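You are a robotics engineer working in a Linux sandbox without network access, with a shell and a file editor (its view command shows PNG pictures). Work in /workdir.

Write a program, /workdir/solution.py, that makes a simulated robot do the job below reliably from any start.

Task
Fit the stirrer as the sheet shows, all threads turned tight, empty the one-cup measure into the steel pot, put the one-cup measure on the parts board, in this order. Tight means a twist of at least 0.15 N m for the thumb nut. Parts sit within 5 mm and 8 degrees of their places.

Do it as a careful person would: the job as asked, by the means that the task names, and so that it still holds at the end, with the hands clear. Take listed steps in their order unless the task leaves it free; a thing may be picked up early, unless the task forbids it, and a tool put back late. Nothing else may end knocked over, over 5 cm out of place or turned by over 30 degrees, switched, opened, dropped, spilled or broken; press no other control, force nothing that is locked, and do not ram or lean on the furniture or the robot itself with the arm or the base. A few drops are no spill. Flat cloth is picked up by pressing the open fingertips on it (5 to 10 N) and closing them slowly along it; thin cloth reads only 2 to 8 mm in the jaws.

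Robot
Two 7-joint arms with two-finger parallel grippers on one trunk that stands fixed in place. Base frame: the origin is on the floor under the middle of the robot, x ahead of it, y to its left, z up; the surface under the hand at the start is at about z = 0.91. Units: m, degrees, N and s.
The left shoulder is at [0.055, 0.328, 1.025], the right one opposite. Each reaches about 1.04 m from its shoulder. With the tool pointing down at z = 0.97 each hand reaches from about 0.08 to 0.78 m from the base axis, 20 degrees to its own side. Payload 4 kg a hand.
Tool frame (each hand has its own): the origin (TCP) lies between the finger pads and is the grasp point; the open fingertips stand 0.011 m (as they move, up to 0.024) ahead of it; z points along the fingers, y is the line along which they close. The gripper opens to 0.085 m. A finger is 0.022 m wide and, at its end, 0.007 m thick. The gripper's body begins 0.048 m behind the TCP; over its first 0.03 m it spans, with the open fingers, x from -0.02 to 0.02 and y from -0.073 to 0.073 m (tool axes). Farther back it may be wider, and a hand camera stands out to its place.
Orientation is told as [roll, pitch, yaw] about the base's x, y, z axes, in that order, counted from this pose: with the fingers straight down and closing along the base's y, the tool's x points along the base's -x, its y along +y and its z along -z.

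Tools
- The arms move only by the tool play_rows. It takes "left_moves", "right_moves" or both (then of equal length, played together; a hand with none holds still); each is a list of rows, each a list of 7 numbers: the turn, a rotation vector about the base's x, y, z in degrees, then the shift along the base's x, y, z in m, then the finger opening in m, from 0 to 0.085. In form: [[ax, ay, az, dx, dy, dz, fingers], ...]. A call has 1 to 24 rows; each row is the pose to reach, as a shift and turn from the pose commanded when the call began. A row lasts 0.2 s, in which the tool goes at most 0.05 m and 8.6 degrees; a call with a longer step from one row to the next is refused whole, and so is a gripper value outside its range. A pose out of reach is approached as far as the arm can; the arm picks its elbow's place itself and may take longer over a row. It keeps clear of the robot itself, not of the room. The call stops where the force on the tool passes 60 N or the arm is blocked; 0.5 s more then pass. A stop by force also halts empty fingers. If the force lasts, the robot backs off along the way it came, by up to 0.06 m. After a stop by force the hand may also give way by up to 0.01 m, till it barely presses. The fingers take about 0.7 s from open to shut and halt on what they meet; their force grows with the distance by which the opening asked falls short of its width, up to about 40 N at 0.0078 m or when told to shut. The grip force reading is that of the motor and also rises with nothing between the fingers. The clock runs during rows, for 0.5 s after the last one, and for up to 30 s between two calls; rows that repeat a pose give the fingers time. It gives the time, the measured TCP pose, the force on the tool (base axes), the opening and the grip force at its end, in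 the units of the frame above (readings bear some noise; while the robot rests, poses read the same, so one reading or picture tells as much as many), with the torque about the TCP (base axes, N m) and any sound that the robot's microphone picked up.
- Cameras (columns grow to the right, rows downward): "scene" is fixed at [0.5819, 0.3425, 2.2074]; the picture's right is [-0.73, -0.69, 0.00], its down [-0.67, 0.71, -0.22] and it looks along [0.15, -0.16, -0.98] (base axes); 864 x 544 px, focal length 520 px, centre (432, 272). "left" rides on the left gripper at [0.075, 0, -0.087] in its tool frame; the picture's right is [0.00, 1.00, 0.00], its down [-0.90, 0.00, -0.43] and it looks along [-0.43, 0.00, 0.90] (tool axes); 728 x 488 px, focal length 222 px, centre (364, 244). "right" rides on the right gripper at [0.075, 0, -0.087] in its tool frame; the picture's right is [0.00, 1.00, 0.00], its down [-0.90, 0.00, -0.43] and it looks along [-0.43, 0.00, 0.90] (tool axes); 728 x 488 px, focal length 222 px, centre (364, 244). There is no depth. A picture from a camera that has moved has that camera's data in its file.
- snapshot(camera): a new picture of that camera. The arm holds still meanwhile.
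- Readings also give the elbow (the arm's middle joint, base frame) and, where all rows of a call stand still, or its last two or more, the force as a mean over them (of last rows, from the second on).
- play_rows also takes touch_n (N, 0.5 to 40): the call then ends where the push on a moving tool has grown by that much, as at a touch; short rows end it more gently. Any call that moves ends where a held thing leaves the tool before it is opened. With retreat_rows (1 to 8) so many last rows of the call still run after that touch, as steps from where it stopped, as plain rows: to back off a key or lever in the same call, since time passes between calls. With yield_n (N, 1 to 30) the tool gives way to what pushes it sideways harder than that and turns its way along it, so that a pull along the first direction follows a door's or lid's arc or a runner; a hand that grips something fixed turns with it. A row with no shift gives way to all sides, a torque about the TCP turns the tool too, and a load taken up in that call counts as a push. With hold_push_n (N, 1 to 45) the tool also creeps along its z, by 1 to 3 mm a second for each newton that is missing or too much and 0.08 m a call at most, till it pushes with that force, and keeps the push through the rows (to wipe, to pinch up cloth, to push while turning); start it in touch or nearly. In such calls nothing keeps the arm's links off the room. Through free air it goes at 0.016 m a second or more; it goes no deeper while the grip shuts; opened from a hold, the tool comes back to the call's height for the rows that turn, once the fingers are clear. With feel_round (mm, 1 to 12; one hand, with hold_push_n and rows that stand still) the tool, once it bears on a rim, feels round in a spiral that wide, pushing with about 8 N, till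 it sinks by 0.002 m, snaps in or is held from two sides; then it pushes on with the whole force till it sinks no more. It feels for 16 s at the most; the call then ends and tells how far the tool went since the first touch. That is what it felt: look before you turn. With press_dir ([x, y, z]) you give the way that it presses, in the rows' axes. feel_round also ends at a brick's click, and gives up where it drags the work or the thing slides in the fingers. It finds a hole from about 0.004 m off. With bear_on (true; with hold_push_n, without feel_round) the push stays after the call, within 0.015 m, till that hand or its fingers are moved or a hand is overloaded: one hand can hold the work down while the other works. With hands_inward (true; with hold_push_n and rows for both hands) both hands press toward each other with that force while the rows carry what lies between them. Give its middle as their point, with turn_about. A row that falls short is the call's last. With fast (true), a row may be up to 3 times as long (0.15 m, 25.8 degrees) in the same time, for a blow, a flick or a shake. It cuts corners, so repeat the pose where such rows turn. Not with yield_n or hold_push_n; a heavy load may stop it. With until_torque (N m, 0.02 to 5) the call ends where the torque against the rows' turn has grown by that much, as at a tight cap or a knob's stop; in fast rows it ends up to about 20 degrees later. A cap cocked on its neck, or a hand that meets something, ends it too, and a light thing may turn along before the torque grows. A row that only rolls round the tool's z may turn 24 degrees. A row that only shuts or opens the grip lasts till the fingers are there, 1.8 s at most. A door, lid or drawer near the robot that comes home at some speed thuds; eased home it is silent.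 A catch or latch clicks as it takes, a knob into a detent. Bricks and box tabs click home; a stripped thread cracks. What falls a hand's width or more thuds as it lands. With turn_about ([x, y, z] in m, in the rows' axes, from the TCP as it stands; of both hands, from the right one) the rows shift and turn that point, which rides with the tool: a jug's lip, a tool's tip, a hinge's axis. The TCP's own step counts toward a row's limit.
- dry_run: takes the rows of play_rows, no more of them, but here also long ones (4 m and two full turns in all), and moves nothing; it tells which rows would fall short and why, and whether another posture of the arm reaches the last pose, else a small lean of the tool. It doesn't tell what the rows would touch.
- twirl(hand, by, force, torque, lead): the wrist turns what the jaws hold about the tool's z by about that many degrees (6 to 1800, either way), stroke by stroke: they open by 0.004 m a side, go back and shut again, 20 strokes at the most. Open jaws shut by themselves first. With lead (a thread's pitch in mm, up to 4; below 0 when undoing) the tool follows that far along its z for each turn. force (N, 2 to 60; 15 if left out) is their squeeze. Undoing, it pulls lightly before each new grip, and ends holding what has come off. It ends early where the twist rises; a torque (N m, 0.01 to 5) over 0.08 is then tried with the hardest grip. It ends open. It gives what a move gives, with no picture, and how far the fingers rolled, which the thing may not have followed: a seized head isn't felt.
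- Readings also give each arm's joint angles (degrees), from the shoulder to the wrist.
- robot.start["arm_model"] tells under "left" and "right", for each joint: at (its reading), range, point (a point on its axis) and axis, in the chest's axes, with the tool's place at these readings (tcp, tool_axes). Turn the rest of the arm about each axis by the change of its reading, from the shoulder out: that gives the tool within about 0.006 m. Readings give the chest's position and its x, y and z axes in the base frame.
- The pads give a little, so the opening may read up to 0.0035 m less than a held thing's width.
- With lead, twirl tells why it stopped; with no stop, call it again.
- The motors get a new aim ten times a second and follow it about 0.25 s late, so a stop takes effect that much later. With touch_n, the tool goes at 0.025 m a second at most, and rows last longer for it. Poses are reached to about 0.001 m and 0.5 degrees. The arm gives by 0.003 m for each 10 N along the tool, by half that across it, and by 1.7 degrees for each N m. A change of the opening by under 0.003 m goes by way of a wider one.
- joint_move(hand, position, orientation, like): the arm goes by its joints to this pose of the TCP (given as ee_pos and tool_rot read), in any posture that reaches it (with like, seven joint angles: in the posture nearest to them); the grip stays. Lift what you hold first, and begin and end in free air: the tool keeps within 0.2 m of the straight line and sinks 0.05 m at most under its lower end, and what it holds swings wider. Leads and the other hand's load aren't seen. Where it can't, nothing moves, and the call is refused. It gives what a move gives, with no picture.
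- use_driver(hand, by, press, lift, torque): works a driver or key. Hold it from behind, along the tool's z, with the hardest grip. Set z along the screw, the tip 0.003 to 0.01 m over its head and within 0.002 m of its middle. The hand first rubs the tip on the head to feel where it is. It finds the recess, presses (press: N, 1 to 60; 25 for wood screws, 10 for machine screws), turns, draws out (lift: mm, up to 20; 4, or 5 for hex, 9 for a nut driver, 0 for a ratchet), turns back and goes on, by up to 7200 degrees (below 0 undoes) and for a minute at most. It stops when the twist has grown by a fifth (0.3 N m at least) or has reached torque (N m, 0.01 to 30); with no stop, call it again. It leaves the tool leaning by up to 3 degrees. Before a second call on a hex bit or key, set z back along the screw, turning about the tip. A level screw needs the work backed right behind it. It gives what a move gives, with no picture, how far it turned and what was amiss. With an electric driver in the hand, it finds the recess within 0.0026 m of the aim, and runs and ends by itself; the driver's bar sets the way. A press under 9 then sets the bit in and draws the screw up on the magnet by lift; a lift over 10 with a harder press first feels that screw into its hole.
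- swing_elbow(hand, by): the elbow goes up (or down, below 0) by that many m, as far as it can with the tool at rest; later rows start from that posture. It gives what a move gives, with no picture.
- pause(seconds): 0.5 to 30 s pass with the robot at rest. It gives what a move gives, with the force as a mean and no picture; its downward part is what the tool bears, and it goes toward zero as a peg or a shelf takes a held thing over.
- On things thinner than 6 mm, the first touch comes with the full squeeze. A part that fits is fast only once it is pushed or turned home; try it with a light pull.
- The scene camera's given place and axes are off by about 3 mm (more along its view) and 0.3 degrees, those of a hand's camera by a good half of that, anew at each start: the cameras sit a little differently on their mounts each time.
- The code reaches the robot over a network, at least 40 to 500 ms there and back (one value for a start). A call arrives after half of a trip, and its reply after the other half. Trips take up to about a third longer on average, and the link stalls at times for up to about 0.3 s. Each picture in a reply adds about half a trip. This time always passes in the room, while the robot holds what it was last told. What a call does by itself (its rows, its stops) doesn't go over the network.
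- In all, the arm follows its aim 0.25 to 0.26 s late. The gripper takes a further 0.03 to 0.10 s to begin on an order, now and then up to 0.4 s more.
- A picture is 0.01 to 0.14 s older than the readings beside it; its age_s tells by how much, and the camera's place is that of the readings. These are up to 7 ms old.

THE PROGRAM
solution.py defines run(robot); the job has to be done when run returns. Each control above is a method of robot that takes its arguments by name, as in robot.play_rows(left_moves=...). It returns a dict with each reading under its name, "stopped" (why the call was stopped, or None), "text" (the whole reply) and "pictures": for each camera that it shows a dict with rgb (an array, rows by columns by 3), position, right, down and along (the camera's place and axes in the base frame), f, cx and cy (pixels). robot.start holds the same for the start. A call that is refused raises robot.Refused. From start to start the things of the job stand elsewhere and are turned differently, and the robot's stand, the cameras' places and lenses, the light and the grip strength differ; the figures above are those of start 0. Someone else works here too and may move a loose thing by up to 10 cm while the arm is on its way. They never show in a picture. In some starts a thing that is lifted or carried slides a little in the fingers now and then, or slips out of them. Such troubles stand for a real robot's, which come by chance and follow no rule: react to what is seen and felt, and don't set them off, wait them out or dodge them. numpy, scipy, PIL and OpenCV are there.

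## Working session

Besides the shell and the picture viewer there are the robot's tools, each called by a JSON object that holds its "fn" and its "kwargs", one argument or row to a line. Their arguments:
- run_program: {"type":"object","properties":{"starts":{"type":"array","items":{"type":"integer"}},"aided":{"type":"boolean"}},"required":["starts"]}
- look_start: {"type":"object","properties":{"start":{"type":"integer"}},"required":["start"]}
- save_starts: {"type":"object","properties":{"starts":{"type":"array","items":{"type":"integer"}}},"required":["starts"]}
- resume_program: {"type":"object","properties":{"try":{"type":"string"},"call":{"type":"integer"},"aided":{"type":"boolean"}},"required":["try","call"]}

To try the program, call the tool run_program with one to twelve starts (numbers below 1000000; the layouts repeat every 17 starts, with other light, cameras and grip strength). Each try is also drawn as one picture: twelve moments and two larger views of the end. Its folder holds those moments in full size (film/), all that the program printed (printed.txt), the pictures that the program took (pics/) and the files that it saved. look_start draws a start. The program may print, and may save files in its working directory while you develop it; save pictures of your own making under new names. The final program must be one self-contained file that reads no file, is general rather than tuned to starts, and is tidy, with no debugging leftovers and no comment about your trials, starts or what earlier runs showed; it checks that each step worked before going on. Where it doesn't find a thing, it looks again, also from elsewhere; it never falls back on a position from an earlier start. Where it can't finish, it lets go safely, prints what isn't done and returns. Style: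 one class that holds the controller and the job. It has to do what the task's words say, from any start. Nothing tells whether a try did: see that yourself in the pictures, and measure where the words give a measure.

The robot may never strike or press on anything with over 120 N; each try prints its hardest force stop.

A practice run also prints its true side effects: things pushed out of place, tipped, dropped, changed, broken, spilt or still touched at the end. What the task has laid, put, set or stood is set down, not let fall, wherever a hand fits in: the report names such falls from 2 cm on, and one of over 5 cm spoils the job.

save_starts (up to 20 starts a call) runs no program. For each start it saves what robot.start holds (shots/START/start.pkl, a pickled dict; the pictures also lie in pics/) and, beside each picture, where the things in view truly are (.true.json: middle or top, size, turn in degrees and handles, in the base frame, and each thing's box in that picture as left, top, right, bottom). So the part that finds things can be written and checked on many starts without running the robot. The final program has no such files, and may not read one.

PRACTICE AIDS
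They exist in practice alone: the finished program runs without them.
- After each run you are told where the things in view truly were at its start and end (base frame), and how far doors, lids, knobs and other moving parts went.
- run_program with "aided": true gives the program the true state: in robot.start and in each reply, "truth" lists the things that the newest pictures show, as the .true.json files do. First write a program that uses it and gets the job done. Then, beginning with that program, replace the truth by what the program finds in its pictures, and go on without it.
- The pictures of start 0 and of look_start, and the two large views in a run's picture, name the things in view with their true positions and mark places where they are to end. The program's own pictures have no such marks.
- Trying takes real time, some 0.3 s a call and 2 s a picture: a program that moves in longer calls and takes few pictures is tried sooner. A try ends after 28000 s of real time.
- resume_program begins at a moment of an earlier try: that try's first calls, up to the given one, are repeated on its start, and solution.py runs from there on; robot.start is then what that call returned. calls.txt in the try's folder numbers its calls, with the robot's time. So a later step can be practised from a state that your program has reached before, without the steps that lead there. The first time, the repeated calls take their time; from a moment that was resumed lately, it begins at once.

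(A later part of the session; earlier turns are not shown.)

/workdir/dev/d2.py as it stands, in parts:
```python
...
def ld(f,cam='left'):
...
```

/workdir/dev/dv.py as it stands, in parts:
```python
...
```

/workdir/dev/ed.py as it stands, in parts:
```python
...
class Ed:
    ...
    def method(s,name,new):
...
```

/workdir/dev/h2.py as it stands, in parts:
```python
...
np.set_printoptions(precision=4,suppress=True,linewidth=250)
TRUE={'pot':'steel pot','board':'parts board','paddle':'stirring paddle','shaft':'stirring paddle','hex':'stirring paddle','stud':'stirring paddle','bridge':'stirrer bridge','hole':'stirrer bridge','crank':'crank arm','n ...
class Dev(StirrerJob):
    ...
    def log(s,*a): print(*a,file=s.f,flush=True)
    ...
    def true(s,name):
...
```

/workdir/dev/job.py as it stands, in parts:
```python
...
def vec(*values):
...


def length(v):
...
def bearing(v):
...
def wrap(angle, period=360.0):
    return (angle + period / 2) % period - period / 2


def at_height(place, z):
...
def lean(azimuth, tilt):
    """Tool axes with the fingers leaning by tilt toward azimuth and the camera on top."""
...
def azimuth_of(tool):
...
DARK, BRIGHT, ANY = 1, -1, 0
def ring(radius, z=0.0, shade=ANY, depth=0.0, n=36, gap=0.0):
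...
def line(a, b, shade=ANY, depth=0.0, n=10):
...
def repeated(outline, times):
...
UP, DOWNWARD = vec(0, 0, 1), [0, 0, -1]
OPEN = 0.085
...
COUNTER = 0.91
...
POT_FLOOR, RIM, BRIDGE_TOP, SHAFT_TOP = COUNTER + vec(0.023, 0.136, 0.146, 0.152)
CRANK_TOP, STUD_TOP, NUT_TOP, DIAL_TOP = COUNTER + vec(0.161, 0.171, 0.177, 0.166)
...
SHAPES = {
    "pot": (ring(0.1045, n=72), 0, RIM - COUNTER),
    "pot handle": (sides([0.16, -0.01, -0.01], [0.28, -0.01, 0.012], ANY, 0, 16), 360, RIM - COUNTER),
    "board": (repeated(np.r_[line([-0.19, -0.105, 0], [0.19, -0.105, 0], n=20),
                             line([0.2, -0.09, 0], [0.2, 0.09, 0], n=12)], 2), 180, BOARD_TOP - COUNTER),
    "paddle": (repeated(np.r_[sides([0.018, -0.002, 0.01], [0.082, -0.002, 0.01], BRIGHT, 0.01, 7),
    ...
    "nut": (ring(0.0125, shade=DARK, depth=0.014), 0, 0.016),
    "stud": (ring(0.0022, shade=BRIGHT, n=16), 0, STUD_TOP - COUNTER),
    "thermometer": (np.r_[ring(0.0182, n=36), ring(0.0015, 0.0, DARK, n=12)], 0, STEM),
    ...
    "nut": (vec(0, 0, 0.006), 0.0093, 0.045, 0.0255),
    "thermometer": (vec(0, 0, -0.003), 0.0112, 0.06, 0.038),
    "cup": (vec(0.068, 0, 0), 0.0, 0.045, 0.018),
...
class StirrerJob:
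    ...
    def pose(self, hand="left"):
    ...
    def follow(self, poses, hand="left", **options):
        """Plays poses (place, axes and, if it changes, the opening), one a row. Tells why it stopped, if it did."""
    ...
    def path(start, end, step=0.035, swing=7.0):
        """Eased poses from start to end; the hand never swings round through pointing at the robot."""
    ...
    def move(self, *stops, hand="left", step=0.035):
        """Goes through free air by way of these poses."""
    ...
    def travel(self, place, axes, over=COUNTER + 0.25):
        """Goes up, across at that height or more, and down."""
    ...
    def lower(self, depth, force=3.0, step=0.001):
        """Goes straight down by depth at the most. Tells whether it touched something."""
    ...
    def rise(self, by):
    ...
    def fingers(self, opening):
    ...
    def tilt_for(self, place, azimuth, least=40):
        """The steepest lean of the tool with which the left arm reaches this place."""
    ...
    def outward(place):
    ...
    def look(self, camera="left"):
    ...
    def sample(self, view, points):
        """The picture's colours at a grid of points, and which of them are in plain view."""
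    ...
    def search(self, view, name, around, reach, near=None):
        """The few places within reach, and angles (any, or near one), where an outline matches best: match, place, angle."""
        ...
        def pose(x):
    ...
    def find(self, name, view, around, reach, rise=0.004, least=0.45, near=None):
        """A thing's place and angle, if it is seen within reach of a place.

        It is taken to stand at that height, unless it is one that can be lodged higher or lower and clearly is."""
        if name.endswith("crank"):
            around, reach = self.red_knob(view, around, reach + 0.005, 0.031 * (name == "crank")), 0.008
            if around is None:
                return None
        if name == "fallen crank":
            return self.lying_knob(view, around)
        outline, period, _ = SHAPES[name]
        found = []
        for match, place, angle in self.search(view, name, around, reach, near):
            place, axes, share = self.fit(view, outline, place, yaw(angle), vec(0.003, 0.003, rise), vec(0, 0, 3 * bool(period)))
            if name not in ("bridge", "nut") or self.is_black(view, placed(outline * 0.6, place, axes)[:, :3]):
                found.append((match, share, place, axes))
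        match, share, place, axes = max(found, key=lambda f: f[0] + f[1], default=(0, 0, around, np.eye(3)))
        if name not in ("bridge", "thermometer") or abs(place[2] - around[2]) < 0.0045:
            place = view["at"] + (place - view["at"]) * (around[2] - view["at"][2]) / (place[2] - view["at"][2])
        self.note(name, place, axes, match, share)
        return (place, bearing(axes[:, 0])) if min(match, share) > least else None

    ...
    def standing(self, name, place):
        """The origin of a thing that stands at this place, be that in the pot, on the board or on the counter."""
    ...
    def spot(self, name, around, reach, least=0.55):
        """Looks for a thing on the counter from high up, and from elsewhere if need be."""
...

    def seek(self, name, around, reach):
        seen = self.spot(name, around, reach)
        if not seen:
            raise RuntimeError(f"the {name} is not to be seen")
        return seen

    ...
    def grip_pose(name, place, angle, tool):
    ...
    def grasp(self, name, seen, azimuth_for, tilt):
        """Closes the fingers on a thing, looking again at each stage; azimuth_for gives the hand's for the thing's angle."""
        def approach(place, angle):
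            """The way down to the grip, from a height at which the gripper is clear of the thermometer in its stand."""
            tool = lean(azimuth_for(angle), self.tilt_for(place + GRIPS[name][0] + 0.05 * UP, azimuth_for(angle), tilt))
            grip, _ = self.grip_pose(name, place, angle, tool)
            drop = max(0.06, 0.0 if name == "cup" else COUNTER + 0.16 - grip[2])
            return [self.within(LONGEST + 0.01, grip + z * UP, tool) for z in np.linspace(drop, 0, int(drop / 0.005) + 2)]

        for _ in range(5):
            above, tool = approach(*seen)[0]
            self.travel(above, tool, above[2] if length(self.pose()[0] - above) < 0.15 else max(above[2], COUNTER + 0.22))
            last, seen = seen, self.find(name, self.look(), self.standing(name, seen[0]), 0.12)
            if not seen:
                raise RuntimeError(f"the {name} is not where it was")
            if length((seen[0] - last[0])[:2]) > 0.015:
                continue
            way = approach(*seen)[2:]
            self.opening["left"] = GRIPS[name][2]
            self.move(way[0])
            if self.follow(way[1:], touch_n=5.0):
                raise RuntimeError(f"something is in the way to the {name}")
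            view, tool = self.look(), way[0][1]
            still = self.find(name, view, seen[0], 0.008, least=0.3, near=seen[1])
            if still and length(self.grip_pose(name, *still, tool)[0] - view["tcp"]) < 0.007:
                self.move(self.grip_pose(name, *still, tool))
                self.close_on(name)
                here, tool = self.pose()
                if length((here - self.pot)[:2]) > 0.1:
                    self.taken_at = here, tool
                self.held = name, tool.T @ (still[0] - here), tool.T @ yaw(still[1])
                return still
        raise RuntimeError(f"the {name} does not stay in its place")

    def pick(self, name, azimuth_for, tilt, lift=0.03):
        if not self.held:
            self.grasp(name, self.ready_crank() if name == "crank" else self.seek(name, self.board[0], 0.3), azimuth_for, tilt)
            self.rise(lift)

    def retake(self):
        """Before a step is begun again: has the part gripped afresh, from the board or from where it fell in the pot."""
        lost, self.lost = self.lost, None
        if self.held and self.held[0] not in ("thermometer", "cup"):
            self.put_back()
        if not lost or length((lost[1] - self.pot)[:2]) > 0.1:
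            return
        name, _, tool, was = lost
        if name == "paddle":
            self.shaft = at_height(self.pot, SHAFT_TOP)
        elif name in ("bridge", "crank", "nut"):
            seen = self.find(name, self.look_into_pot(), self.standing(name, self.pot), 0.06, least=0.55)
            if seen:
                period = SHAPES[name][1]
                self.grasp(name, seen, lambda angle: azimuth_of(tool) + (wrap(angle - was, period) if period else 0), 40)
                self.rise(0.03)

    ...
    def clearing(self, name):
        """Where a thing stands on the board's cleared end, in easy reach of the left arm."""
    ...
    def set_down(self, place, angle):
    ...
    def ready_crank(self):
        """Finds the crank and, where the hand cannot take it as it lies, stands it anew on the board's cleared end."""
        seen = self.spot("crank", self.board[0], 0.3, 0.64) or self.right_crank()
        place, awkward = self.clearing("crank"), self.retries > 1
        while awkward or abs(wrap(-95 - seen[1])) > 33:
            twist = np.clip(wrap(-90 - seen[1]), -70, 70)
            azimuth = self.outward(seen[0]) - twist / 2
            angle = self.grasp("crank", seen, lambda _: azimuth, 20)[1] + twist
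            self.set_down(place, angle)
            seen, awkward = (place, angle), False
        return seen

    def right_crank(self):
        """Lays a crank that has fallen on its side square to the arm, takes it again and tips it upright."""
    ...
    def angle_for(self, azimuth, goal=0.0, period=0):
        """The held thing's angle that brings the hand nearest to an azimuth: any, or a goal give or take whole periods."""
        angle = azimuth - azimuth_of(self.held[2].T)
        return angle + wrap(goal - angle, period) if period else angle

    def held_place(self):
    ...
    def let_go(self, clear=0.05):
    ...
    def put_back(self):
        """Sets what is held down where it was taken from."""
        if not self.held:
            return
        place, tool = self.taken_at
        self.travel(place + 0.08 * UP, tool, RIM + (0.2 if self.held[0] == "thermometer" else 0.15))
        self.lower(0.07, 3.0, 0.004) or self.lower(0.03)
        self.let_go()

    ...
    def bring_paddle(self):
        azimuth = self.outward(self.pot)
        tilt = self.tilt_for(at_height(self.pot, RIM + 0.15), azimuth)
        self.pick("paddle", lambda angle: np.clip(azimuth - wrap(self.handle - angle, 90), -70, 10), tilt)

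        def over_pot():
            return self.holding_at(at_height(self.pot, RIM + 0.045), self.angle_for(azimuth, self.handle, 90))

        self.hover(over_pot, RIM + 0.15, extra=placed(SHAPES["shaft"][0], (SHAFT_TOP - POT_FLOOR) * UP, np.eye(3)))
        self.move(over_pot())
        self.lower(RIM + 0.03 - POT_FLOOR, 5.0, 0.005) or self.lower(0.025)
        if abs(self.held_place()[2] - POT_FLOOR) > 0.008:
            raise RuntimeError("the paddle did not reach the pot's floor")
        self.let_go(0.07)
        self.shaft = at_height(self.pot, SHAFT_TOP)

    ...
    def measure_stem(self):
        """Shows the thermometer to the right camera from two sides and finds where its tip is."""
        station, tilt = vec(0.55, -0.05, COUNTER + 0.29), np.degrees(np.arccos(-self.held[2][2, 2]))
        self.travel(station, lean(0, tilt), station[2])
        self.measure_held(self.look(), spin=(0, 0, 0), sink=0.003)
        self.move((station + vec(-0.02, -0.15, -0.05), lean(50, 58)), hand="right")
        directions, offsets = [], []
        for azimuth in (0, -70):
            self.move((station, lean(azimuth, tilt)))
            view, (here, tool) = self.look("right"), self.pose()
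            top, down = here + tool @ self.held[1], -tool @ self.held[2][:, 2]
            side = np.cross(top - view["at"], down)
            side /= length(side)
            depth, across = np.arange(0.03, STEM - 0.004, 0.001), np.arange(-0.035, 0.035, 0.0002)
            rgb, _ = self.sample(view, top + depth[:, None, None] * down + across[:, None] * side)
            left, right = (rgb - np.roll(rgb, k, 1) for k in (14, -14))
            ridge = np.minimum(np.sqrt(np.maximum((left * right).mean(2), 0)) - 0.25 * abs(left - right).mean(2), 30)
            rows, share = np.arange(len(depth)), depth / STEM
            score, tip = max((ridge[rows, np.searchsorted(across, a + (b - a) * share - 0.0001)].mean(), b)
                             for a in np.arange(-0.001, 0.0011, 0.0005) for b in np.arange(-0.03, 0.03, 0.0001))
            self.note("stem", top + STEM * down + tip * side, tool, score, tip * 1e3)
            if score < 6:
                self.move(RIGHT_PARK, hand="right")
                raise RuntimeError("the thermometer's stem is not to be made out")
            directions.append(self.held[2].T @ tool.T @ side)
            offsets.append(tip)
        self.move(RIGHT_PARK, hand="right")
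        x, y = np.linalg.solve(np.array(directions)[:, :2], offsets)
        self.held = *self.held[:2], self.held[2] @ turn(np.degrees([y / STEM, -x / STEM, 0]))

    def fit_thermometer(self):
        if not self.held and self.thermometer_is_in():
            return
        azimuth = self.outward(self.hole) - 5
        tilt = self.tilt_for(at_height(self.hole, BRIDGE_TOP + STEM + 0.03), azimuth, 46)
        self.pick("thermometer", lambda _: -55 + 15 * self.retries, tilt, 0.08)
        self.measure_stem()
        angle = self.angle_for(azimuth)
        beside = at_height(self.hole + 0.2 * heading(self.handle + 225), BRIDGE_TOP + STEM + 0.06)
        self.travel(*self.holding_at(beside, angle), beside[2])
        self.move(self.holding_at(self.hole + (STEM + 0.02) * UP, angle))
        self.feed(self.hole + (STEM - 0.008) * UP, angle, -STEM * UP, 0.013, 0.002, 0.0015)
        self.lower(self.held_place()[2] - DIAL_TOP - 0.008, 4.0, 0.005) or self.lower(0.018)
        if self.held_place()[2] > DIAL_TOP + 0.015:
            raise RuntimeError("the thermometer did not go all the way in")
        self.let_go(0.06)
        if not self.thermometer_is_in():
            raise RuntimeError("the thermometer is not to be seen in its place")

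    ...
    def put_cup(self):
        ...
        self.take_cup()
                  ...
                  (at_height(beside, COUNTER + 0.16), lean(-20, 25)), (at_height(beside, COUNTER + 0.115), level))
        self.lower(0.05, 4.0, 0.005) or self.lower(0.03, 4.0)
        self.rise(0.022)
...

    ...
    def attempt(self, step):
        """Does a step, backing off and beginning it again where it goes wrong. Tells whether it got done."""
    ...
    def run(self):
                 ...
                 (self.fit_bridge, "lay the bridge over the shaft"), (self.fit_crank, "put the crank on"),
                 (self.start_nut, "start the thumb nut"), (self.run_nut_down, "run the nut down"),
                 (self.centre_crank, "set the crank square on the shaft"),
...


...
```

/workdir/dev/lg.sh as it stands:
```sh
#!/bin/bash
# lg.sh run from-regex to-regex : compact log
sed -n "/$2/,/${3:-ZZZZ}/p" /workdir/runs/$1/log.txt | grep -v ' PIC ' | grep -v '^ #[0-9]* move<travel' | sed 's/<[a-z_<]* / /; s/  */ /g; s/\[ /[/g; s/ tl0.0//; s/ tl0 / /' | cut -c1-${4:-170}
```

```bash
cd /workdir/dev; cp job.py job_049.py; cat ed.py; cat x6.py; cat mk2.sh; cat > e50.py <<'E'
from ed import *
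with Ed() as rep:
    rep('''    return (angle + period / 2) % period - period / 2
''','''    return (angle + period / 2) % period - period / 2 if period else 0.0
''')
    rep("azimuth_of(tool) + (wrap(angle - was, period) if period else 0), 40)","azimuth_of(tool) + wrap(angle - was, SHAPES[name][1]), 40)")
    rep("                period = SHAPES[name][1]\n","")
    rep("return angle + wrap(goal - angle, period) if period else angle","return angle + wrap(goal - angle, period)")
    rep.method('lower','''    def lower(self, depth, force=3.0, fast=0.0):
        """Goes straight down by depth at the most, that much of it fast. Tells whether it touched something."""
        bottom = self.pose()[0][2] - depth
        for end, step in [(bottom + depth - fast, 0.005)] * (fast > 0) + [(bottom, 0.001)]:
            here, tool = self.pose()
            heights = np.linspace(here[2], end, int(abs(here[2] - end) / step) + 2)[1:]
            touched = self.follow([(at_height(here, z), tool) for z in heights], touch_n=force)
        return bool(touched)
''')
    rep("self.lower(0.07, 3.0, 0.004) or self.lower(0.03)","self.lower(0.1, 3.0, 0.07)")
    rep("self.lower(RIM + 0.03 - POT_FLOOR, 5.0, 0.005) or self.lower(0.025)","self.lower(RIM + 0.055 - POT_FLOOR, 3.5, RIM + 0.03 - POT_FLOOR)")
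    rep("if abs(self.held_place()[2] - POT_FLOOR) > 0.008:","if not -0.008 < self.held_place()[2] - POT_FLOOR < 0.045:")
    rep("self.lower(self.held_place()[2] - DIAL_TOP - 0.008, 4.0, 0.005) or self.lower(0.018)",
        "drop = self.held_place()[2] - DIAL_TOP\n        self.lower(drop + 0.01, 3.0, drop - 0.008)")
    rep("self.lower(0.05, 4.0, 0.005) or self.lower(0.03, 4.0)","self.lower(0.08, 4.0, 0.05)")
    rep("self.travel(station, lean(0, tilt), station[2])","self.travel(station, lean(0, tilt), RIM + 0.21 if self.retries else station[2])")
    rep('''    "stud": (ring''','''    "fallen nut": (repeated(np.r_[line([-0.005, -0.0125, 0], [0.005, -0.0125, 0], DARK, n=7),
                                  line([0.008, -0.01, 0], [0.008, 0.01, 0], DARK, n=11)], 2), 180, 0.0125),
    "stud": (ring''')
    rep('''    "thermometer": (vec(0, 0, -0.003)''','''    "fallen nut": (vec(0.005, 0, 0), 0.017, 0.045, 0.0255),
    "thermometer": (vec(0, 0, -0.003)''')
    rep('if name not in ("bridge", "nut") or','if name not in ("bridge", "nut", "fallen nut") or')
E
python e50.py; cat > t21.py <<'E'
from d2 import *
import re,os
class Q(Off):
    def note(s,name,place,axes,score,share): s.r=(score,share,place,bearing(axes[:,0]))
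rows=[]
for lg in sorted(glob.glob('/workdir/runs/0[34]*_start*/log.txt')):
    L=open(lg).read().split('\n'); d=os.path.basename(os.path.dirname(lg))
    if int(d[:3])<38: continue
    for i,l in enumerate(L):
        if l.startswith('   > nut') and 'PIC' in L[i-1] and 'old' not in l:
            n=int(re.search(r'#(\d+)',L[i-1])[1])
            try: c,v=ld('%s/p%03d'%(d,n))
            except Exception as e: continue
            h=v['at'][2]-.92
            if not .2<h<.33: continue
            c.__class__=Q; p=vec(*map(float,re.search(r'TRUE \[(.*?)\]',l)[1].split()),0)
            out=[]
            for name in('nut','fallen nut'):
                c.r=(0,0,p,0); c.find(name,v,c.standing(name,p),0.02); out+=[c.r[0],c.r[1]]
            print(d,n,'tl90' in l,np.round(out,2),round(c.r[3]))
E
python t21.py
```

```text
import sys
class Ed:
    def __init__(s,f='job.py'): s.f='/workdir/dev/'+f; s.s=open(s.f).read()
    def __call__(s,a,b,n=1):
        assert s.s.count(a)>=1,('missing',a)
        if n==1: assert s.s.count(a)==1,(s.s.count(a),a)
        s.s=s.s.replace(a,b)
    def method(s,name,new):
        import re
        m=re.search(r'(    @staticmethod\n)?    def %s\(.*?(?=\n    def |\n    @staticmethod|\n    # ------|\n\ndef )'%name,s.s,re.S); assert m,name
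        s.s=s.s[:m.start()]+new.strip('\n')+'\n'+s.s[m.end():] if new else s.s[:m.start()]+s.s[m.end()+1:]
    def __enter__(s): return s
    def __exit__(s,t,*a):
        if t is None: open(s.f,'w').write(s.s); import ast; ast.parse(s.s)

def run(robot):
    s=Dev(robot)
    try:
        for n in ('prepare','fit_paddle','fit_bridge'):
            if not s.attempt(getattr(s,n)): return
        s.log('== LAY')
        seen=s.ready_crank()
        place=s.standing('crank',s.on_board(0.1))
        A=-100 if s.pot[1]>0.25 else 20 if s.pot[1]<0.15 else -40
        s.grasp('crank',seen,lambda a:a+(70 if A>-60 and A<0 else 0 if A<0 else 60),20); s.set_down(place,A+(90 if A<-60 else -90))
        s.grasp('crank',(place,A+(90 if A<-60 else -90)),lambda a:A,60)
        s.travel(place+0.06*UP,lean(A,-10),COUNTER+0.08)
        s.lower(0.06); s.let_go()
        s.move((place+0.1*UP,lean(-30,20)))
        s.look(); s.log('== LAID',s.true('crank'))
        s.attempt(s.fit_crank)
        s.look(); s.log('== END',s.true('crank'))
    except (RuntimeError,KeyError) as e: print('FAILED',repr(e))
#!/bin/bash
cat /workdir/dev/job.py /workdir/dev/h2.py $1 > /workdir/solution.py
038_start117 94 False [0.88 1.   0.71 0.39] 89
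038_start118 76 False [0.87 1.   0.74 0.53] 107
038_start123 81 False [0.73 1.   0.75 0.5 ] 64
038_start123 86 False [0.92 1.   0.73 0.44] 64
038_start123 88 False [0.88 1.   0.58 0.44] 0
038_start124 82 False [0.85 1.   0.75 0.44] 64
038_start128 84 False [0.87 1.   0.75 0.47] 65
038_start131 79 False [0.76 1.   0.72 0.56] 108
038_start133 81 False [0.82 1.   0.74 0.47] 85
041_start204 79 False [0.84 1.   0.7  0.47] -1
041_start204 84 False [0 0 0 0] 0
041_start204 92 False [0.94 1.   0.64 0.5 ] 0
041_start204 114 False [0.88 1.   0.64 0.5 ] 1
041_start205 79 False [0.8  1.   0.76 0.36] 75
041_start206 82 False [0.87 1.   0.76 0.42] 86
041_start207 78 False [0.85 1.   0.77 0.42] 86
041_start208 79 False [0.77 1.   0.69 0.39] 108
041_start209 82 False [0.88 1.   0.75 0.36] 106
041_start210 76 False [0.82 1.   0.   0.  ] 0
041_start211 79 False [0.9  1.   0.76 0.42] 99
041_start212 79 False [0.82 1.   0.   0.  ] 0
041_start214 77 False [0.86 1.   0.74 0.44] 64
041_start215 81 False [0.86 1.   0.74 0.36] 43
048_start236 94 False [0.83 1.   0.77 0.39] 107
048_start241 80 False [0.86 1.   0.77 0.42] 106
049_start241 136 False [0.84 1.   0.77 0.47] 108
049_start243 79 False [0.84 1.   0.   0.  ] 0
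049_start244 78 False [0.82 1.   0.74 0.42] 98
049_start245 76 False [0.9  1.   0.71 0.44] 55
049_start246 137 False [0.74 1.   0.76 0.61] 108
049_start247 80 False [0.88 1.   0.76 0.39] 87
049_start248 78 False [0.82 1.   0.72 0.53] 109
049_start249 92 False [0.9  1.   0.76 0.31] 107
049_start249 107 True [0.86 0.5  0.97 0.94] 98
049_start249 121 True [0.87 0.67 0.97 0.97] 98
```

```bash
cd /workdir/dev; cat > e51.py <<'E'
from ed import *
with Ed() as rep:
    rep('''        """Closes the fingers on a thing, looking again at each stage; azimuth_for gives the hand's for the thing's angle."""
''','''        """Closes the fingers on a thing; azimuth_for gives the hand's for the thing's angle.

        It is looked for again at each stage, unless it is one whose outline only holds from straight above."""
''')
    rep('''        for _ in range(5):
            above, tool = approach(*seen)[0]''','''        blind = name in ("fallen nut", "fallen thermometer")
        for _ in range(5):
            above, tool = approach(*seen)[0]''')
    rep("last, seen = seen, self.find(name, self.look(), self.standing(name, seen[0]), 0.12)","last, seen = seen, seen if blind else self.find(name, self.look(), self.standing(name, seen[0]), 0.12)")
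    rep('''            view, tool = self.look(), way[0][1]
            still = self.find(name, view, seen[0], 0.008, least=0.3, near=seen[1])
            if still and length(self.grip_pose(name, *still, tool)[0] - view["tcp"]) < 0.007:''','''            still, tool = seen if blind else self.find(name, self.look(), seen[0], 0.008, least=0.3, near=seen[1]), way[0][1]
            if still and length(self.grip_pose(name, *still, tool)[0] - self.pose()[0]) < 0.007:''')
    rep.method('pick','''    def pick(self, name, azimuth_for, tilt, lift=0.03):
        if not self.held:
            ready = {"crank": self.ready_crank, "nut": self.ready_nut}.get(name)
            self.grasp(name, ready() if ready else self.seek(name, self.board[0], 0.3), azimuth_for, tilt)
            self.rise(lift)
''')
    rep('''        seen = self.spot("crank", self.board[0], 0.3, 0.64) or self.right_crank()
        place, awkward = self.clearing("crank"), self.retries > 1
''','''        seen = self.spot("crank", self.board[0], 0.3, 0.64)
        place, awkward = self.clearing("crank"), self.retries > 1
        if not seen:
            self.tip_up("fallen crank", self.seek("fallen crank", self.board[0], 0.3))
            seen = self.seek("crank", place, 0.1)
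''')
    rep.method('right_crank','''    def ready_nut(self):
        """Finds the nut and, if it has fallen on its side or its head, tips it over till it stands."""
        seen = self.spot("nut", self.board[0], 0.3) or self.seek("fallen nut", self.board[0], 0.3)
        for _ in range(5):
            view, place = self.look_down(seen[0]), self.standing("fallen nut", seen[0])
            lying = self.find("fallen nut", view, place, 0.12, least=0.8)
            seen = lying or self.find("nut", view, self.standing("nut", place), 0.12, least=0.6)
            if not seen:
                raise RuntimeError("the nut is not where it was")
            if not lying and not self.shows_thread(view, seen[0]):
                return seen
            self.tip_up("fallen nut", lying or (self.standing("fallen nut", seen[0]), -80.0))
            seen = self.clearing("nut"), 0.0
        raise RuntimeError("the nut does not stay upright")

    def shows_thread(self, view, place):
        """Tells whether the nut's middle stands out from the rest of its face, as it does on the threaded side."""
        middle, around = (self.sample(view, place + ring(radius)[None, :, :3])[0].mean((0, 1)) for radius in (0.001, 0.008))
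        return abs(np.log((middle + 10) / (around + 10))).max() > 0.3

    def tip_up(self, name, seen):
        """Lays a thing square to the arm, takes it again and tips it up by about a right angle."""
        place, out = self.clearing(name), self.outward(seen[0])
        azimuth = out + wrap(seen[1] - out, 180)
        seen = seen[0], azimuth + wrap(seen[1] - azimuth, 360 if name == "fallen crank" else 180)
        self.grasp(name, seen, lambda angle: out + np.clip(wrap(angle - out, 180), -80, 80), 0)
        self.set_down(place, out - 80)
        self.grasp(name, (place, out - 80), lambda angle: angle, -14)
        self.travel(place + 0.05 * UP, lean(-80, 68), COUNTER + 0.08)
        self.lower(0.045)
        self.let_go()
''')
    rep('''        azimuth = out + wrap(seen[1] - out, 180)
        seen = seen[0], azimuth + wrap(seen[1] - azimuth, 360 if name == "fallen crank" else 180)
''','''        seen = seen[0], out + wrap(seen[1] - out, SHAPES[name][1])
''')
    rep('''    def seek(self, name''','''    def look_down(self, place):
        above = at_height(place, COUNTER + 0.17)
        self.opening["left"] = OPEN
        self.travel(above, lean(self.outward(above), self.tilt_for(above, self.outward(above))), COUNTER + 0.22)
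        return self.look()

    def seek(self, name''')
E
python e51.py; cat > x7.py <<'E'

def _shows(s,view,place):
    middle, around = (s.sample(view, place + ring(radius)[None, :, :3])[0].mean((0, 1)) for radius in (0.001, 0.008))
    s.log('   > THREAD',middle,around,s.true('nut')); return s.T['thumb nut']['tilt']>120
Dev.shows_thread=_shows
def run(robot):
    s=Dev(robot)
    try:
        s.attempt(s.prepare)
        k=int(s.pot[0]*1000+s.pot[1]*700)
        for i in range(2):
            s.log('== DROP'); s.retries=0
            s.pick('nut',lambda _:-70,40)
            s.travel(vec(0.55+0.04*i,0.06+0.02*i,COUNTER+0.2),lean(-40,40),COUNTER+0.22)
            s.move((vec(0.55+0.04*i,0.06+0.02*i,COUNTER+0.06),lean(-80,[85,-10][i])))
            s.fingers(0.045); s.rise(0.1); s.look(); s.log('== DROPPED',s.true('nut'))
            s.attempt(s.ready_nut); s.look(); s.log('== READY',s.true('nut'))
        s.retries=0
        s.pick('thermometer',lambda _:-55,46,0.08)
        s.travel(vec(0.55,0.05,COUNTER+0.26),lean(-20,55),COUNTER+0.28)
        s.fingers(0.06); s.rise(0.03); s.look(); s.log('== DROPPED',s.true('thermometer'))
        s.spot('thermometer',s.board[0],0.3)
        t=s.T['milk thermometer']; s.log(t); s.look_down(vec(*t['centre']))
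    except (RuntimeError,KeyError) as e: print('FAILED',repr(e))
E
./mk2.sh x7.py
```

```text
(no output)
```

{"fn": "run_program", "kwargs": {
  "starts": [221,222,223],
  "aided": true
}}

```text
start 221: the program ran to its end; ended at 188 s after 97 calls; force stops 0; side effects: none; picture: runs/050_start221/film.png
truly, at the start (base frame, m): stirring paddle middle [0.516, -0.01, 0.992], turned -48.0 degrees; stirrer bridge middle [0.576, -0.21, 0.934], turned -93.0 degrees; crank arm middle [0.458, -0.146, 0.94], turned -85.0 degrees; milk thermometer middle [0.474, -0.3, 0.98], turned -93.0 degrees; thumb nut middle [0.471, -0.228, 0.926], turned -93.0 degrees; one-cup measure middle [0.479, 0.244, 0.936], turned 26.0 degrees; steel pot middle [0.811, 0.066, 1.0], turned -64.0 degrees; parts board top [0.51, -0.135, 0.918], turned -93.0 degrees; parts board middle [0.51, -0.135, 0.939], turned -93.0 degrees; kitchen scale tare button middle [0.674, 0.38, 0.929], slid to -0.0 (shut 0.0, open 0.002); cooker oven dial middle [0.39, 0.63, 0.833], turned to 0.0 degrees (shut 0.0, open 260.0); glass measuring jug middle [0.757, -0.323, 0.968], turned -78.0 degrees; top left drawer unit drawer middle [0.622, 0.222, 0.779], slid to 0.0 (shut 0.0, open 0.475); kitchen scale middle [0.76, 0.435, 0.919], turned -90.0 degrees
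truly, at the end (base frame, m): stirring paddle middle [0.513, -0.039, 0.992], turned -42.0 degrees; stirrer bridge middle [0.577, -0.214, 0.934], turned -93.0 degrees; crank arm middle [0.458, -0.146, 0.94], turned -85.0 degrees; milk thermometer middle [0.434, 0.096, 0.975], turned -100.0 degrees; thumb nut middle [0.578, 0.111, 0.918], turned -154.0 degrees; one-cup measure middle [0.477, 0.243, 0.936], turned 26.0 degrees; steel pot middle [0.811, 0.066, 1.0], turned -64.0 degrees; parts board top [0.51, -0.135, 0.918], turned -93.0 degrees; parts board middle [0.51, -0.135, 0.939], turned -93.0 degrees; top left drawer unit drawer middle [0.622, 0.222, 0.779], slid to 0.0 (shut 0.0, open 0.475); orange bottle cap middle [0.793, -0.727, 1.085], turned 178.0 degrees; kitchen scale tare button middle [0.674, 0.38, 0.929], slid to -0.0 (shut 0.0, open 0.002); small milk bottle middle [0.793, -0.727, 1.0], turned 178.0 degrees; orange bottle cap middle [0.84, -0.666, 1.085], turned -128.0 degrees; short wooden spoon middle [0.76, 0.312, 0.918], turned 0.0 degrees
truly, parts that move: kitchen scale tare button slides from 0 (shut) to 2 (open) mm: -0 at the start, -0 to -0 on the way, -0 at the end; cooker oven dial turns from 0 (shut) to 260 (open) degrees: 0 at the start, 0 to 0 on the way, 0 at the end; top left drawer unit drawer slides from 0 (shut) to 475 (open) mm: 0 at the start, 0 to 0 on the way, 0 at the end; dial turns from 0 (shut) to 355 (open) degrees: 0 at the start, 0 to 0 on the way, 0 at the end
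Trouble: something is in the way to the fallen nut.

start 222: the program ran to its end; ended at 55 s after 25 calls; force stops 1, the hardest at 88 N; side effects: stir nut is still touched; stir paddle is still touched; picture: runs/050_start222/film.png
truly, at the start (base frame, m): stirring paddle middle [0.522, 0.064, 0.992], turned -45.0 degrees; stirrer bridge middle [0.593, -0.133, 0.934], turned -90.0 degrees; crank arm middle [0.471, -0.075, 0.94], turned -82.0 degrees; milk thermometer middle [0.495, -0.228, 0.98], turned -90.0 degrees; thumb nut middle [0.488, -0.157, 0.926], turned -90.0 degrees; one-cup measure middle [0.497, 0.315, 0.936], turned -14.0 degrees; steel pot middle [0.811, 0.166, 1.0], turned -64.0 degrees; parts board top [0.523, -0.061, 0.918], turned -90.0 degrees; parts board middle [0.523, -0.061, 0.939], turned -90.0 degrees; kitchen scale tare button middle [0.674, 0.48, 0.929], slid to -0.0 (shut 0.0, open 0.002); top left drawer unit drawer middle [0.622, 0.322, 0.779], slid to 0.0 (shut 0.0, open 0.475); glass measuring jug middle [0.757, -0.223, 0.968], turned -78.0 degrees
truly, at the end (base frame, m): stirring paddle middle [0.523, 0.063, 0.992], turned -45.0 degrees; stirrer bridge middle [0.593, -0.133, 0.934], turned -90.0 degrees; crank arm middle [0.471, -0.075, 0.94], turned -82.0 degrees; milk thermometer middle [0.495, -0.228, 0.98], turned -90.0 degrees; thumb nut middle [0.559, 0.044, 1.053], turned -80.0 degrees; one-cup measure middle [0.497, 0.315, 0.936], turned -14.0 degrees; steel pot middle [0.811, 0.166, 1.0], turned -64.0 degrees; parts board top [0.523, -0.061, 0.918], turned -90.0 degrees; parts board middle [0.523, -0.061, 0.939], turned -90.0 degrees; short whisk middle [0.87, 0.028, 0.937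], turned 2.0 degrees; glass milk bottle middle [0.849, -0.098, 1.036], turned -90.0 degrees; milk bottle cap middle [0.849, -0.098, 1.158], turned -90.0 degrees; glass measuring jug middle [0.757, -0.223, 0.968], turned -78.0 degrees; orange bottle cap middle [0.793, -0.627, 1.085], turned 178.0 degrees; open sugar bag middle [0.955, 0.12, 0.979], turned -82.0 degrees; small milk bottle middle [0.793, -0.627, 1.0], turned 178.0 degrees
truly, parts that move: kitchen scale tare button slides from 0 (shut) to 2 (open) mm: -0 at the start, -0 to -0 on the way, -0 at the end; top left drawer unit drawer slides from 0 (shut) to 475 (open) mm: 0 at the start, 0 to 0 on the way, 0 at the end; dial turns from 0 (shut) to 355 (open) degrees: 0 at the start, 0 to 0 on the way, 0 at the end
FAILED RuntimeError('the left hand did not get where it should (stopped in row 7 (left hand): the force on the tool passed its limit at 88 N (the readings are from after the stop); the commanded pose is now the measured one)')

start 223: the program ran to its end; ended at 66 s after 26 calls; force stops 1, the hardest at 75 N; side effects: one cup is still touched; stir nut is still touched; picture: runs/050_start223/film.png
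truly, at the start (base frame, m): stirring paddle middle [0.563, -0.041, 0.992], turned -46.0 degrees; stirrer bridge middle [0.628, -0.239, 0.934], turned -91.0 degrees; crank arm middle [0.508, -0.178, 0.94], turned -83.0 degrees; milk thermometer middle [0.528, -0.332, 0.98], turned -91.0 degrees; thumb nut middle [0.523, -0.26, 0.926], turned -91.0 degrees; one-cup measure middle [0.565, 0.212, 0.936], turned 77.0 degrees; steel pot middle [0.861, 0.066, 1.0], turned -64.0 degrees; parts board top [0.56, -0.166, 0.918], turned -91.0 degrees; parts board middle [0.56, -0.166, 0.939], turned -91.0 degrees; kitchen scale tare button middle [0.724, 0.38, 0.929], slid to -0.0 (shut 0.0, open 0.002); cooker oven dial middle [0.44, 0.63, 0.833], turned to 0.0 degrees (shut 0.0, open 260.0)
truly, at the end (base frame, m): stirring paddle middle [0.563, -0.041, 0.992], turned -46.0 degrees; stirrer bridge middle [0.628, -0.239, 0.934], turned -91.0 degrees; crank arm middle [0.508, -0.178, 0.94], turned -83.0 degrees; milk thermometer middle [0.528, -0.332, 0.98], turned -91.0 degrees; thumb nut middle [0.552, 0.044, 0.981], turned -94.0 degrees; one-cup measure middle [0.569, 0.216, 0.936], turned 75.0 degrees; steel pot middle [0.861, 0.066, 1.0], turned -64.0 degrees; parts board top [0.56, -0.166, 0.918], turned -91.0 degrees; parts board middle [0.56, -0.166, 0.939], turned -91.0 degrees; kitchen scale tare button middle [0.724, 0.38, 0.929], slid to -0.0 (shut 0.0, open 0.002); short whisk middle [0.92, -0.072, 0.937], turned 2.0 degrees; short wooden spoon middle [0.81, 0.312, 0.918], turned 0.0 degrees; second left drawer unit drawer middle [0.672, 0.222, 0.635], slid to 0.0 (shut 0.0, open 0.475); glass milk bottle middle [0.899, -0.198, 1.036], turned -90.0 degrees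; orange bottle cap middle [0.843, -0.727, 1.085], turned 178.0 degrees
truly, parts that move: kitchen scale tare button slides from 0 (shut) to 2 (open) mm: -0 at the start, -0 to -0 on the way, -0 at the end; cooker oven dial turns from 0 (shut) to 260 (open) degrees: 0 at the start, 0 to 0 on the way, 0 at the end; dial turns from 0 (shut) to 355 (open) degrees: 0 at the start, 0 to 0 on the way, 0 at the end; second left drawer unit drawer slides from 0 (shut) to 475 (open) mm: 0 at the start, 0 to 0 on the way, 0 at the end
FAILED RuntimeError('the left hand did not get where it should (stopped in row 12 (left hand): the force on the tool passed its limit at 75 N (the readings are from after the stop); the commanded pose is now the measured one)')
```

```bash
cd /workdir/dev; ./lg.sh 050_start221 '== DROP' | grep -v '^ #[0-9]* move t' | cut -c1-150 | head -90
```

```text
== DROP
 > nut [0.4722 -0.2283 0.934 ] y0.0 sc0.85 sh1.00 TRUE [0.471 -0.228] y-93 z0.918-0.934
 > fallen nut [0.5877 -0.2098 0.9305] y79.0 sc0.72 sh0.50 TRUE [0.471 -0.228] y-93 z0.918-0.934
 > nut [0.4711 -0.228 0.934 ] y0.0 sc0.87 sh1.00 TRUE [0.471 -0.228] y-93 z0.918-0.934
 > THREAD [64.4595 60.8035 49.9511] [60.4206 56.7328 46.6643] TRUE [0.471 -0.228] y-93 z0.918-0.934
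 > nut [0.4709 -0.2282 0.934 ] y0.0 sc0.84 sh1.00 TRUE [0.471 -0.228] y-93 z0.918-0.934
 #19 grasp t43 [0.4684 -0.2222 0.947 ] az-69.9 tl40.4 F [0.6, -0.6, -0.2] T -0.01 w 0.0453
 > nut [0.4706 -0.2276 0.934 ] y0.0 sc0.79 sh0.97 TRUE [0.471 -0.228] y-93 z0.918-0.934
 #22 fingers t45 [0.4695 -0.2224 0.9477] az-70.4 tl39.7 F [0.1, -0.2, -0.5] T -0.01 w 0.0256
 #27 fingers t57 [0.55 0.0603 0.9713] az-79.9 tl84.4 F [-0.7, 1.9, 0.7] T 0.0 w 0.0452
== DROPPED TRUE [0.488 0.129] y-114 tl90 z0.907-0.938
 > nut [0.4914 0.1245 0.934 ] y0.0 sc0.84 sh0.58 TRUE [0.488 0.129] y-114 tl90 z0.907-0.938
 > fallen nut [0.4886 0.1297 0.9225] y157.1 sc0.97 sh0.94 TRUE [0.488 0.129] y-114 tl90 z0.907-0.938
 #36 grasp t79 [0.4932 0.1284 0.9445] az-23.1 tl0.4 F [0.1, 0.1, -0.5] T 0.01 w 0.0452
 #37 grasp t79 [0.4934 0.1282 0.9405] az-23.1 tl0.4 F [0.2, 0.9, 0.4] T 0.03 w 0.0452
 #39 fingers t82 [0.4932 0.1282 0.9397] az-23.1 tl0.1 F [-0.2, 0.0, -0.4] T -0.02 w 0.0247
 #41 lower t88 [0.5171 -0.0203 0.9681] az-104.4 tl0.2 F [-0.6, 0.8, -0.1] T -0.04 w 0.0247 stopped in row 4 TOUCH
 #42 fingers t89 [0.5171 -0.0204 0.9681] az-104.4 tl0.3 F [0.9, 0.0, 0.9] T -0.01 w 0.0452
 #46 grasp t97 [0.5148 -0.0233 1.0209] az-104.7 tl14.1 F [0.4, -0.1, 1.1] T 0.02 w 0.0452 stopped in row 10 TOUCH
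 #47 fingers t98 [0.5146 -0.0235 1.0209] az-104.7 tl14.0 F [1.0, 0.3, 0.0] T 0.02 w 0.0599
 > nut [0.5224 0.0084 0.934 ] y0.0 sc0.89 sh0.92 TRUE [0.521 0.008] y-159 z0.918-0.934
 > fallen nut [0.4979 -0.0757 0.9305] y67.2 sc0.67 sh0.64 TRUE [0.521 0.008] y-159 z0.918-0.934
 > nut [0.5218 0.0085 0.934 ] y0.0 sc0.88 sh1.00 TRUE [0.521 0.008] y-159 z0.918-0.934
 > THREAD [70.5667 66.0646 54.8175] [66.9233 63.2703 52.5524] TRUE [0.521 0.008] y-159 z0.918-0.934
== READY TRUE [0.521 0.008] y-159 z0.918-0.934
== DROP
 > nut [0.5223 0.0086 0.934 ] y0.0 sc0.89 sh0.92 TRUE [0.521 0.008] y-159 z0.918-0.934
 > fallen nut [0.5223 0.0086 0.9305] y0.0 sc0.00 sh0.00 TRUE [0.521 0.008] y-159 z0.918-0.934
 > nut [0.5217 0.0084 0.934 ] y0.0 sc0.87 sh1.00 TRUE [0.521 0.008] y-159 z0.918-0.934
 > THREAD [59.3893 55.865 45.1519] [56.0781 53.0129 43.4535] TRUE [0.521 0.008] y-159 z0.918-0.934
 > nut [0.5216 0.0084 0.934 ] y0.0 sc0.80 sh1.00 TRUE [0.521 0.008] y-159 z0.918-0.934
 #61 grasp t126 [0.5191 0.015 0.9469] az-70.2 tl40.0 F [0.3, -0.5, 0.5] T 0.02 w 0.0453
 > nut [0.5213 0.0089 0.934 ] y0.0 sc0.69 sh0.78 TRUE [0.521 0.008] y-159 z0.918-0.934
 #64 fingers t128 [0.519 0.014 0.9477] az-69.7 tl40.0 F [-0.1, 0.2, -0.2] T -0.01 w 0.026
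 #68 fingers t138 [0.5906 0.0808 0.9691] az-79.5 tl10.1 F [0.3, 0.1, -0.8] T 0.02 w 0.0447
== DROPPED TRUE [0.578 0.111] y-154 z0.910-0.926
 > nut [0.5762 0.1069 0.934 ] y0.0 sc0.95 sh1.00 TRUE [0.578 0.111] y-154 z0.910-0.926
 > fallen nut [0.579 0.1155 0.9225] y81.5 sc0.77 sh0.44 TRUE [0.578 0.111] y-154 z0.910-0.926
 > nut [0.5785 0.1115 0.926 ] y0.0 sc0.99 sh1.00 TRUE [0.578 0.111] y-154 z0.910-0.926
 > THREAD [58.0808 54.1667 44.5936] [56.0803 52.8644 43.4044] TRUE [0.578 0.111] y-154 z0.910-0.926
== READY TRUE [0.578 0.111] y-154 z0.910-0.926
 > thermometer [0.477 -0.3041 1.0357] y0.0 sc0.65 sh0.94 TRUE [0.474 -0.3 ] y-93 tl2 z0.917-1.043
 > thermometer [0.4753 -0.3011 1.041 ] y0.0 sc0.92 sh1.00 TRUE [0.474 -0.3 ] y-93 tl2 z0.917-1.043
 #81 grasp t161 [0.4703 -0.294 1.0449] az-54.7 tl45.8 F [-0.2, 0.4, 0.0] T 0.02 w 0.0608
 > thermometer [0.4751 -0.3009 1.041 ] y0.0 sc0.91 sh0.88 TRUE [0.474 -0.3 ] y-93 tl2 z0.917-1.043
 #84 fingers t164 [0.4709 -0.2945 1.0466] az-55.1 tl46.0 F [-0.2, -0.8, -0.5] T -0.01 w 0.0377
 #87 fingers t173 [0.5499 0.0503 1.1678] az-19.9 tl54.9 F [-0.4, -0.2, 0.0] T 0.03 w 0.0602 heard: thud
== DROPPED TRUE [0.434 0.096] y-100 tl163 z0.909-1.040
 > thermometer [0.7442 -0.409 1.041 ] y0.0 sc0.41 sh0.69 TRUE [0.434 0.096] y-100 tl163 z0.909-1.040
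 > thermometer [0.4259 0.1651 1.041 ] y0.0 sc0.41 sh0.62 TRUE [0.434 0.096] y-100 tl163 z0.909-1.040
 > thermometer [0.4651 -0.286 1.041 ] y0.0 sc0.51 sh0.42 TRUE [0.434 0.096] y-100 tl163 z0.909-1.040
{'name': 'milk thermometer', 'centre': [0.434, 0.096, 0.975], 'size': [0.038, 0.038, 0.124], 'yaw': -100.0, 'tilt': 163, 'foot_top_z': [0.909, 1.04], 
```

```bash
cd /workdir/dev; cat > x7.py <<'E'

def _shows(s,view,place):
    middle, around = (s.sample(view, place + ring(radius)[None, :, :3])[0].mean((0, 1)) for radius in (0.001, 0.008))
    s.log('   > THREAD',middle,around,s.true('nut')); return s.T['thumb nut']['tilt']>120
Dev.shows_thread=_shows
def run(robot):
    s=Dev(robot)
    try:
        for n in ('prepare','fit_paddle','fit_bridge','fit_crank'):
            if not s.attempt(getattr(s,n)): return
        s.log('== DROP'); s.retries=0
        s.pick('nut',lambda _:-70,40)
        s.set_down(s.clearing('nut'),s.angle_for(-70))
        s.tip_up('fallen nut',(s.clearing('fallen nut'),-80.0))
        s.rise(0.05); s.look(); s.log('== DROPPED',s.true('nut'))
        s.attempt(s.ready_nut); s.look(); s.log('== READY',s.true('nut'))
        s.retries=0
        s.pick('thermometer',lambda _:-55,46,0.08)
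        s.travel(vec(0.55,-0.05,COUNTER+0.29),lean(-20,46),COUNTER+0.29)
        s.fingers(0.06); s.rise(0.03); s.look(); s.log('== DROPPED',s.true('thermometer'))
        s.spot('thermometer',s.board[0],0.3)
        t=s.T['milk thermometer']; s.log(t); s.look_down(vec(*t['centre']))
    except (RuntimeError,KeyError) as e: print('FAILED',repr(e))
E
./mk2.sh x7.py
```

```text
(no output)
```

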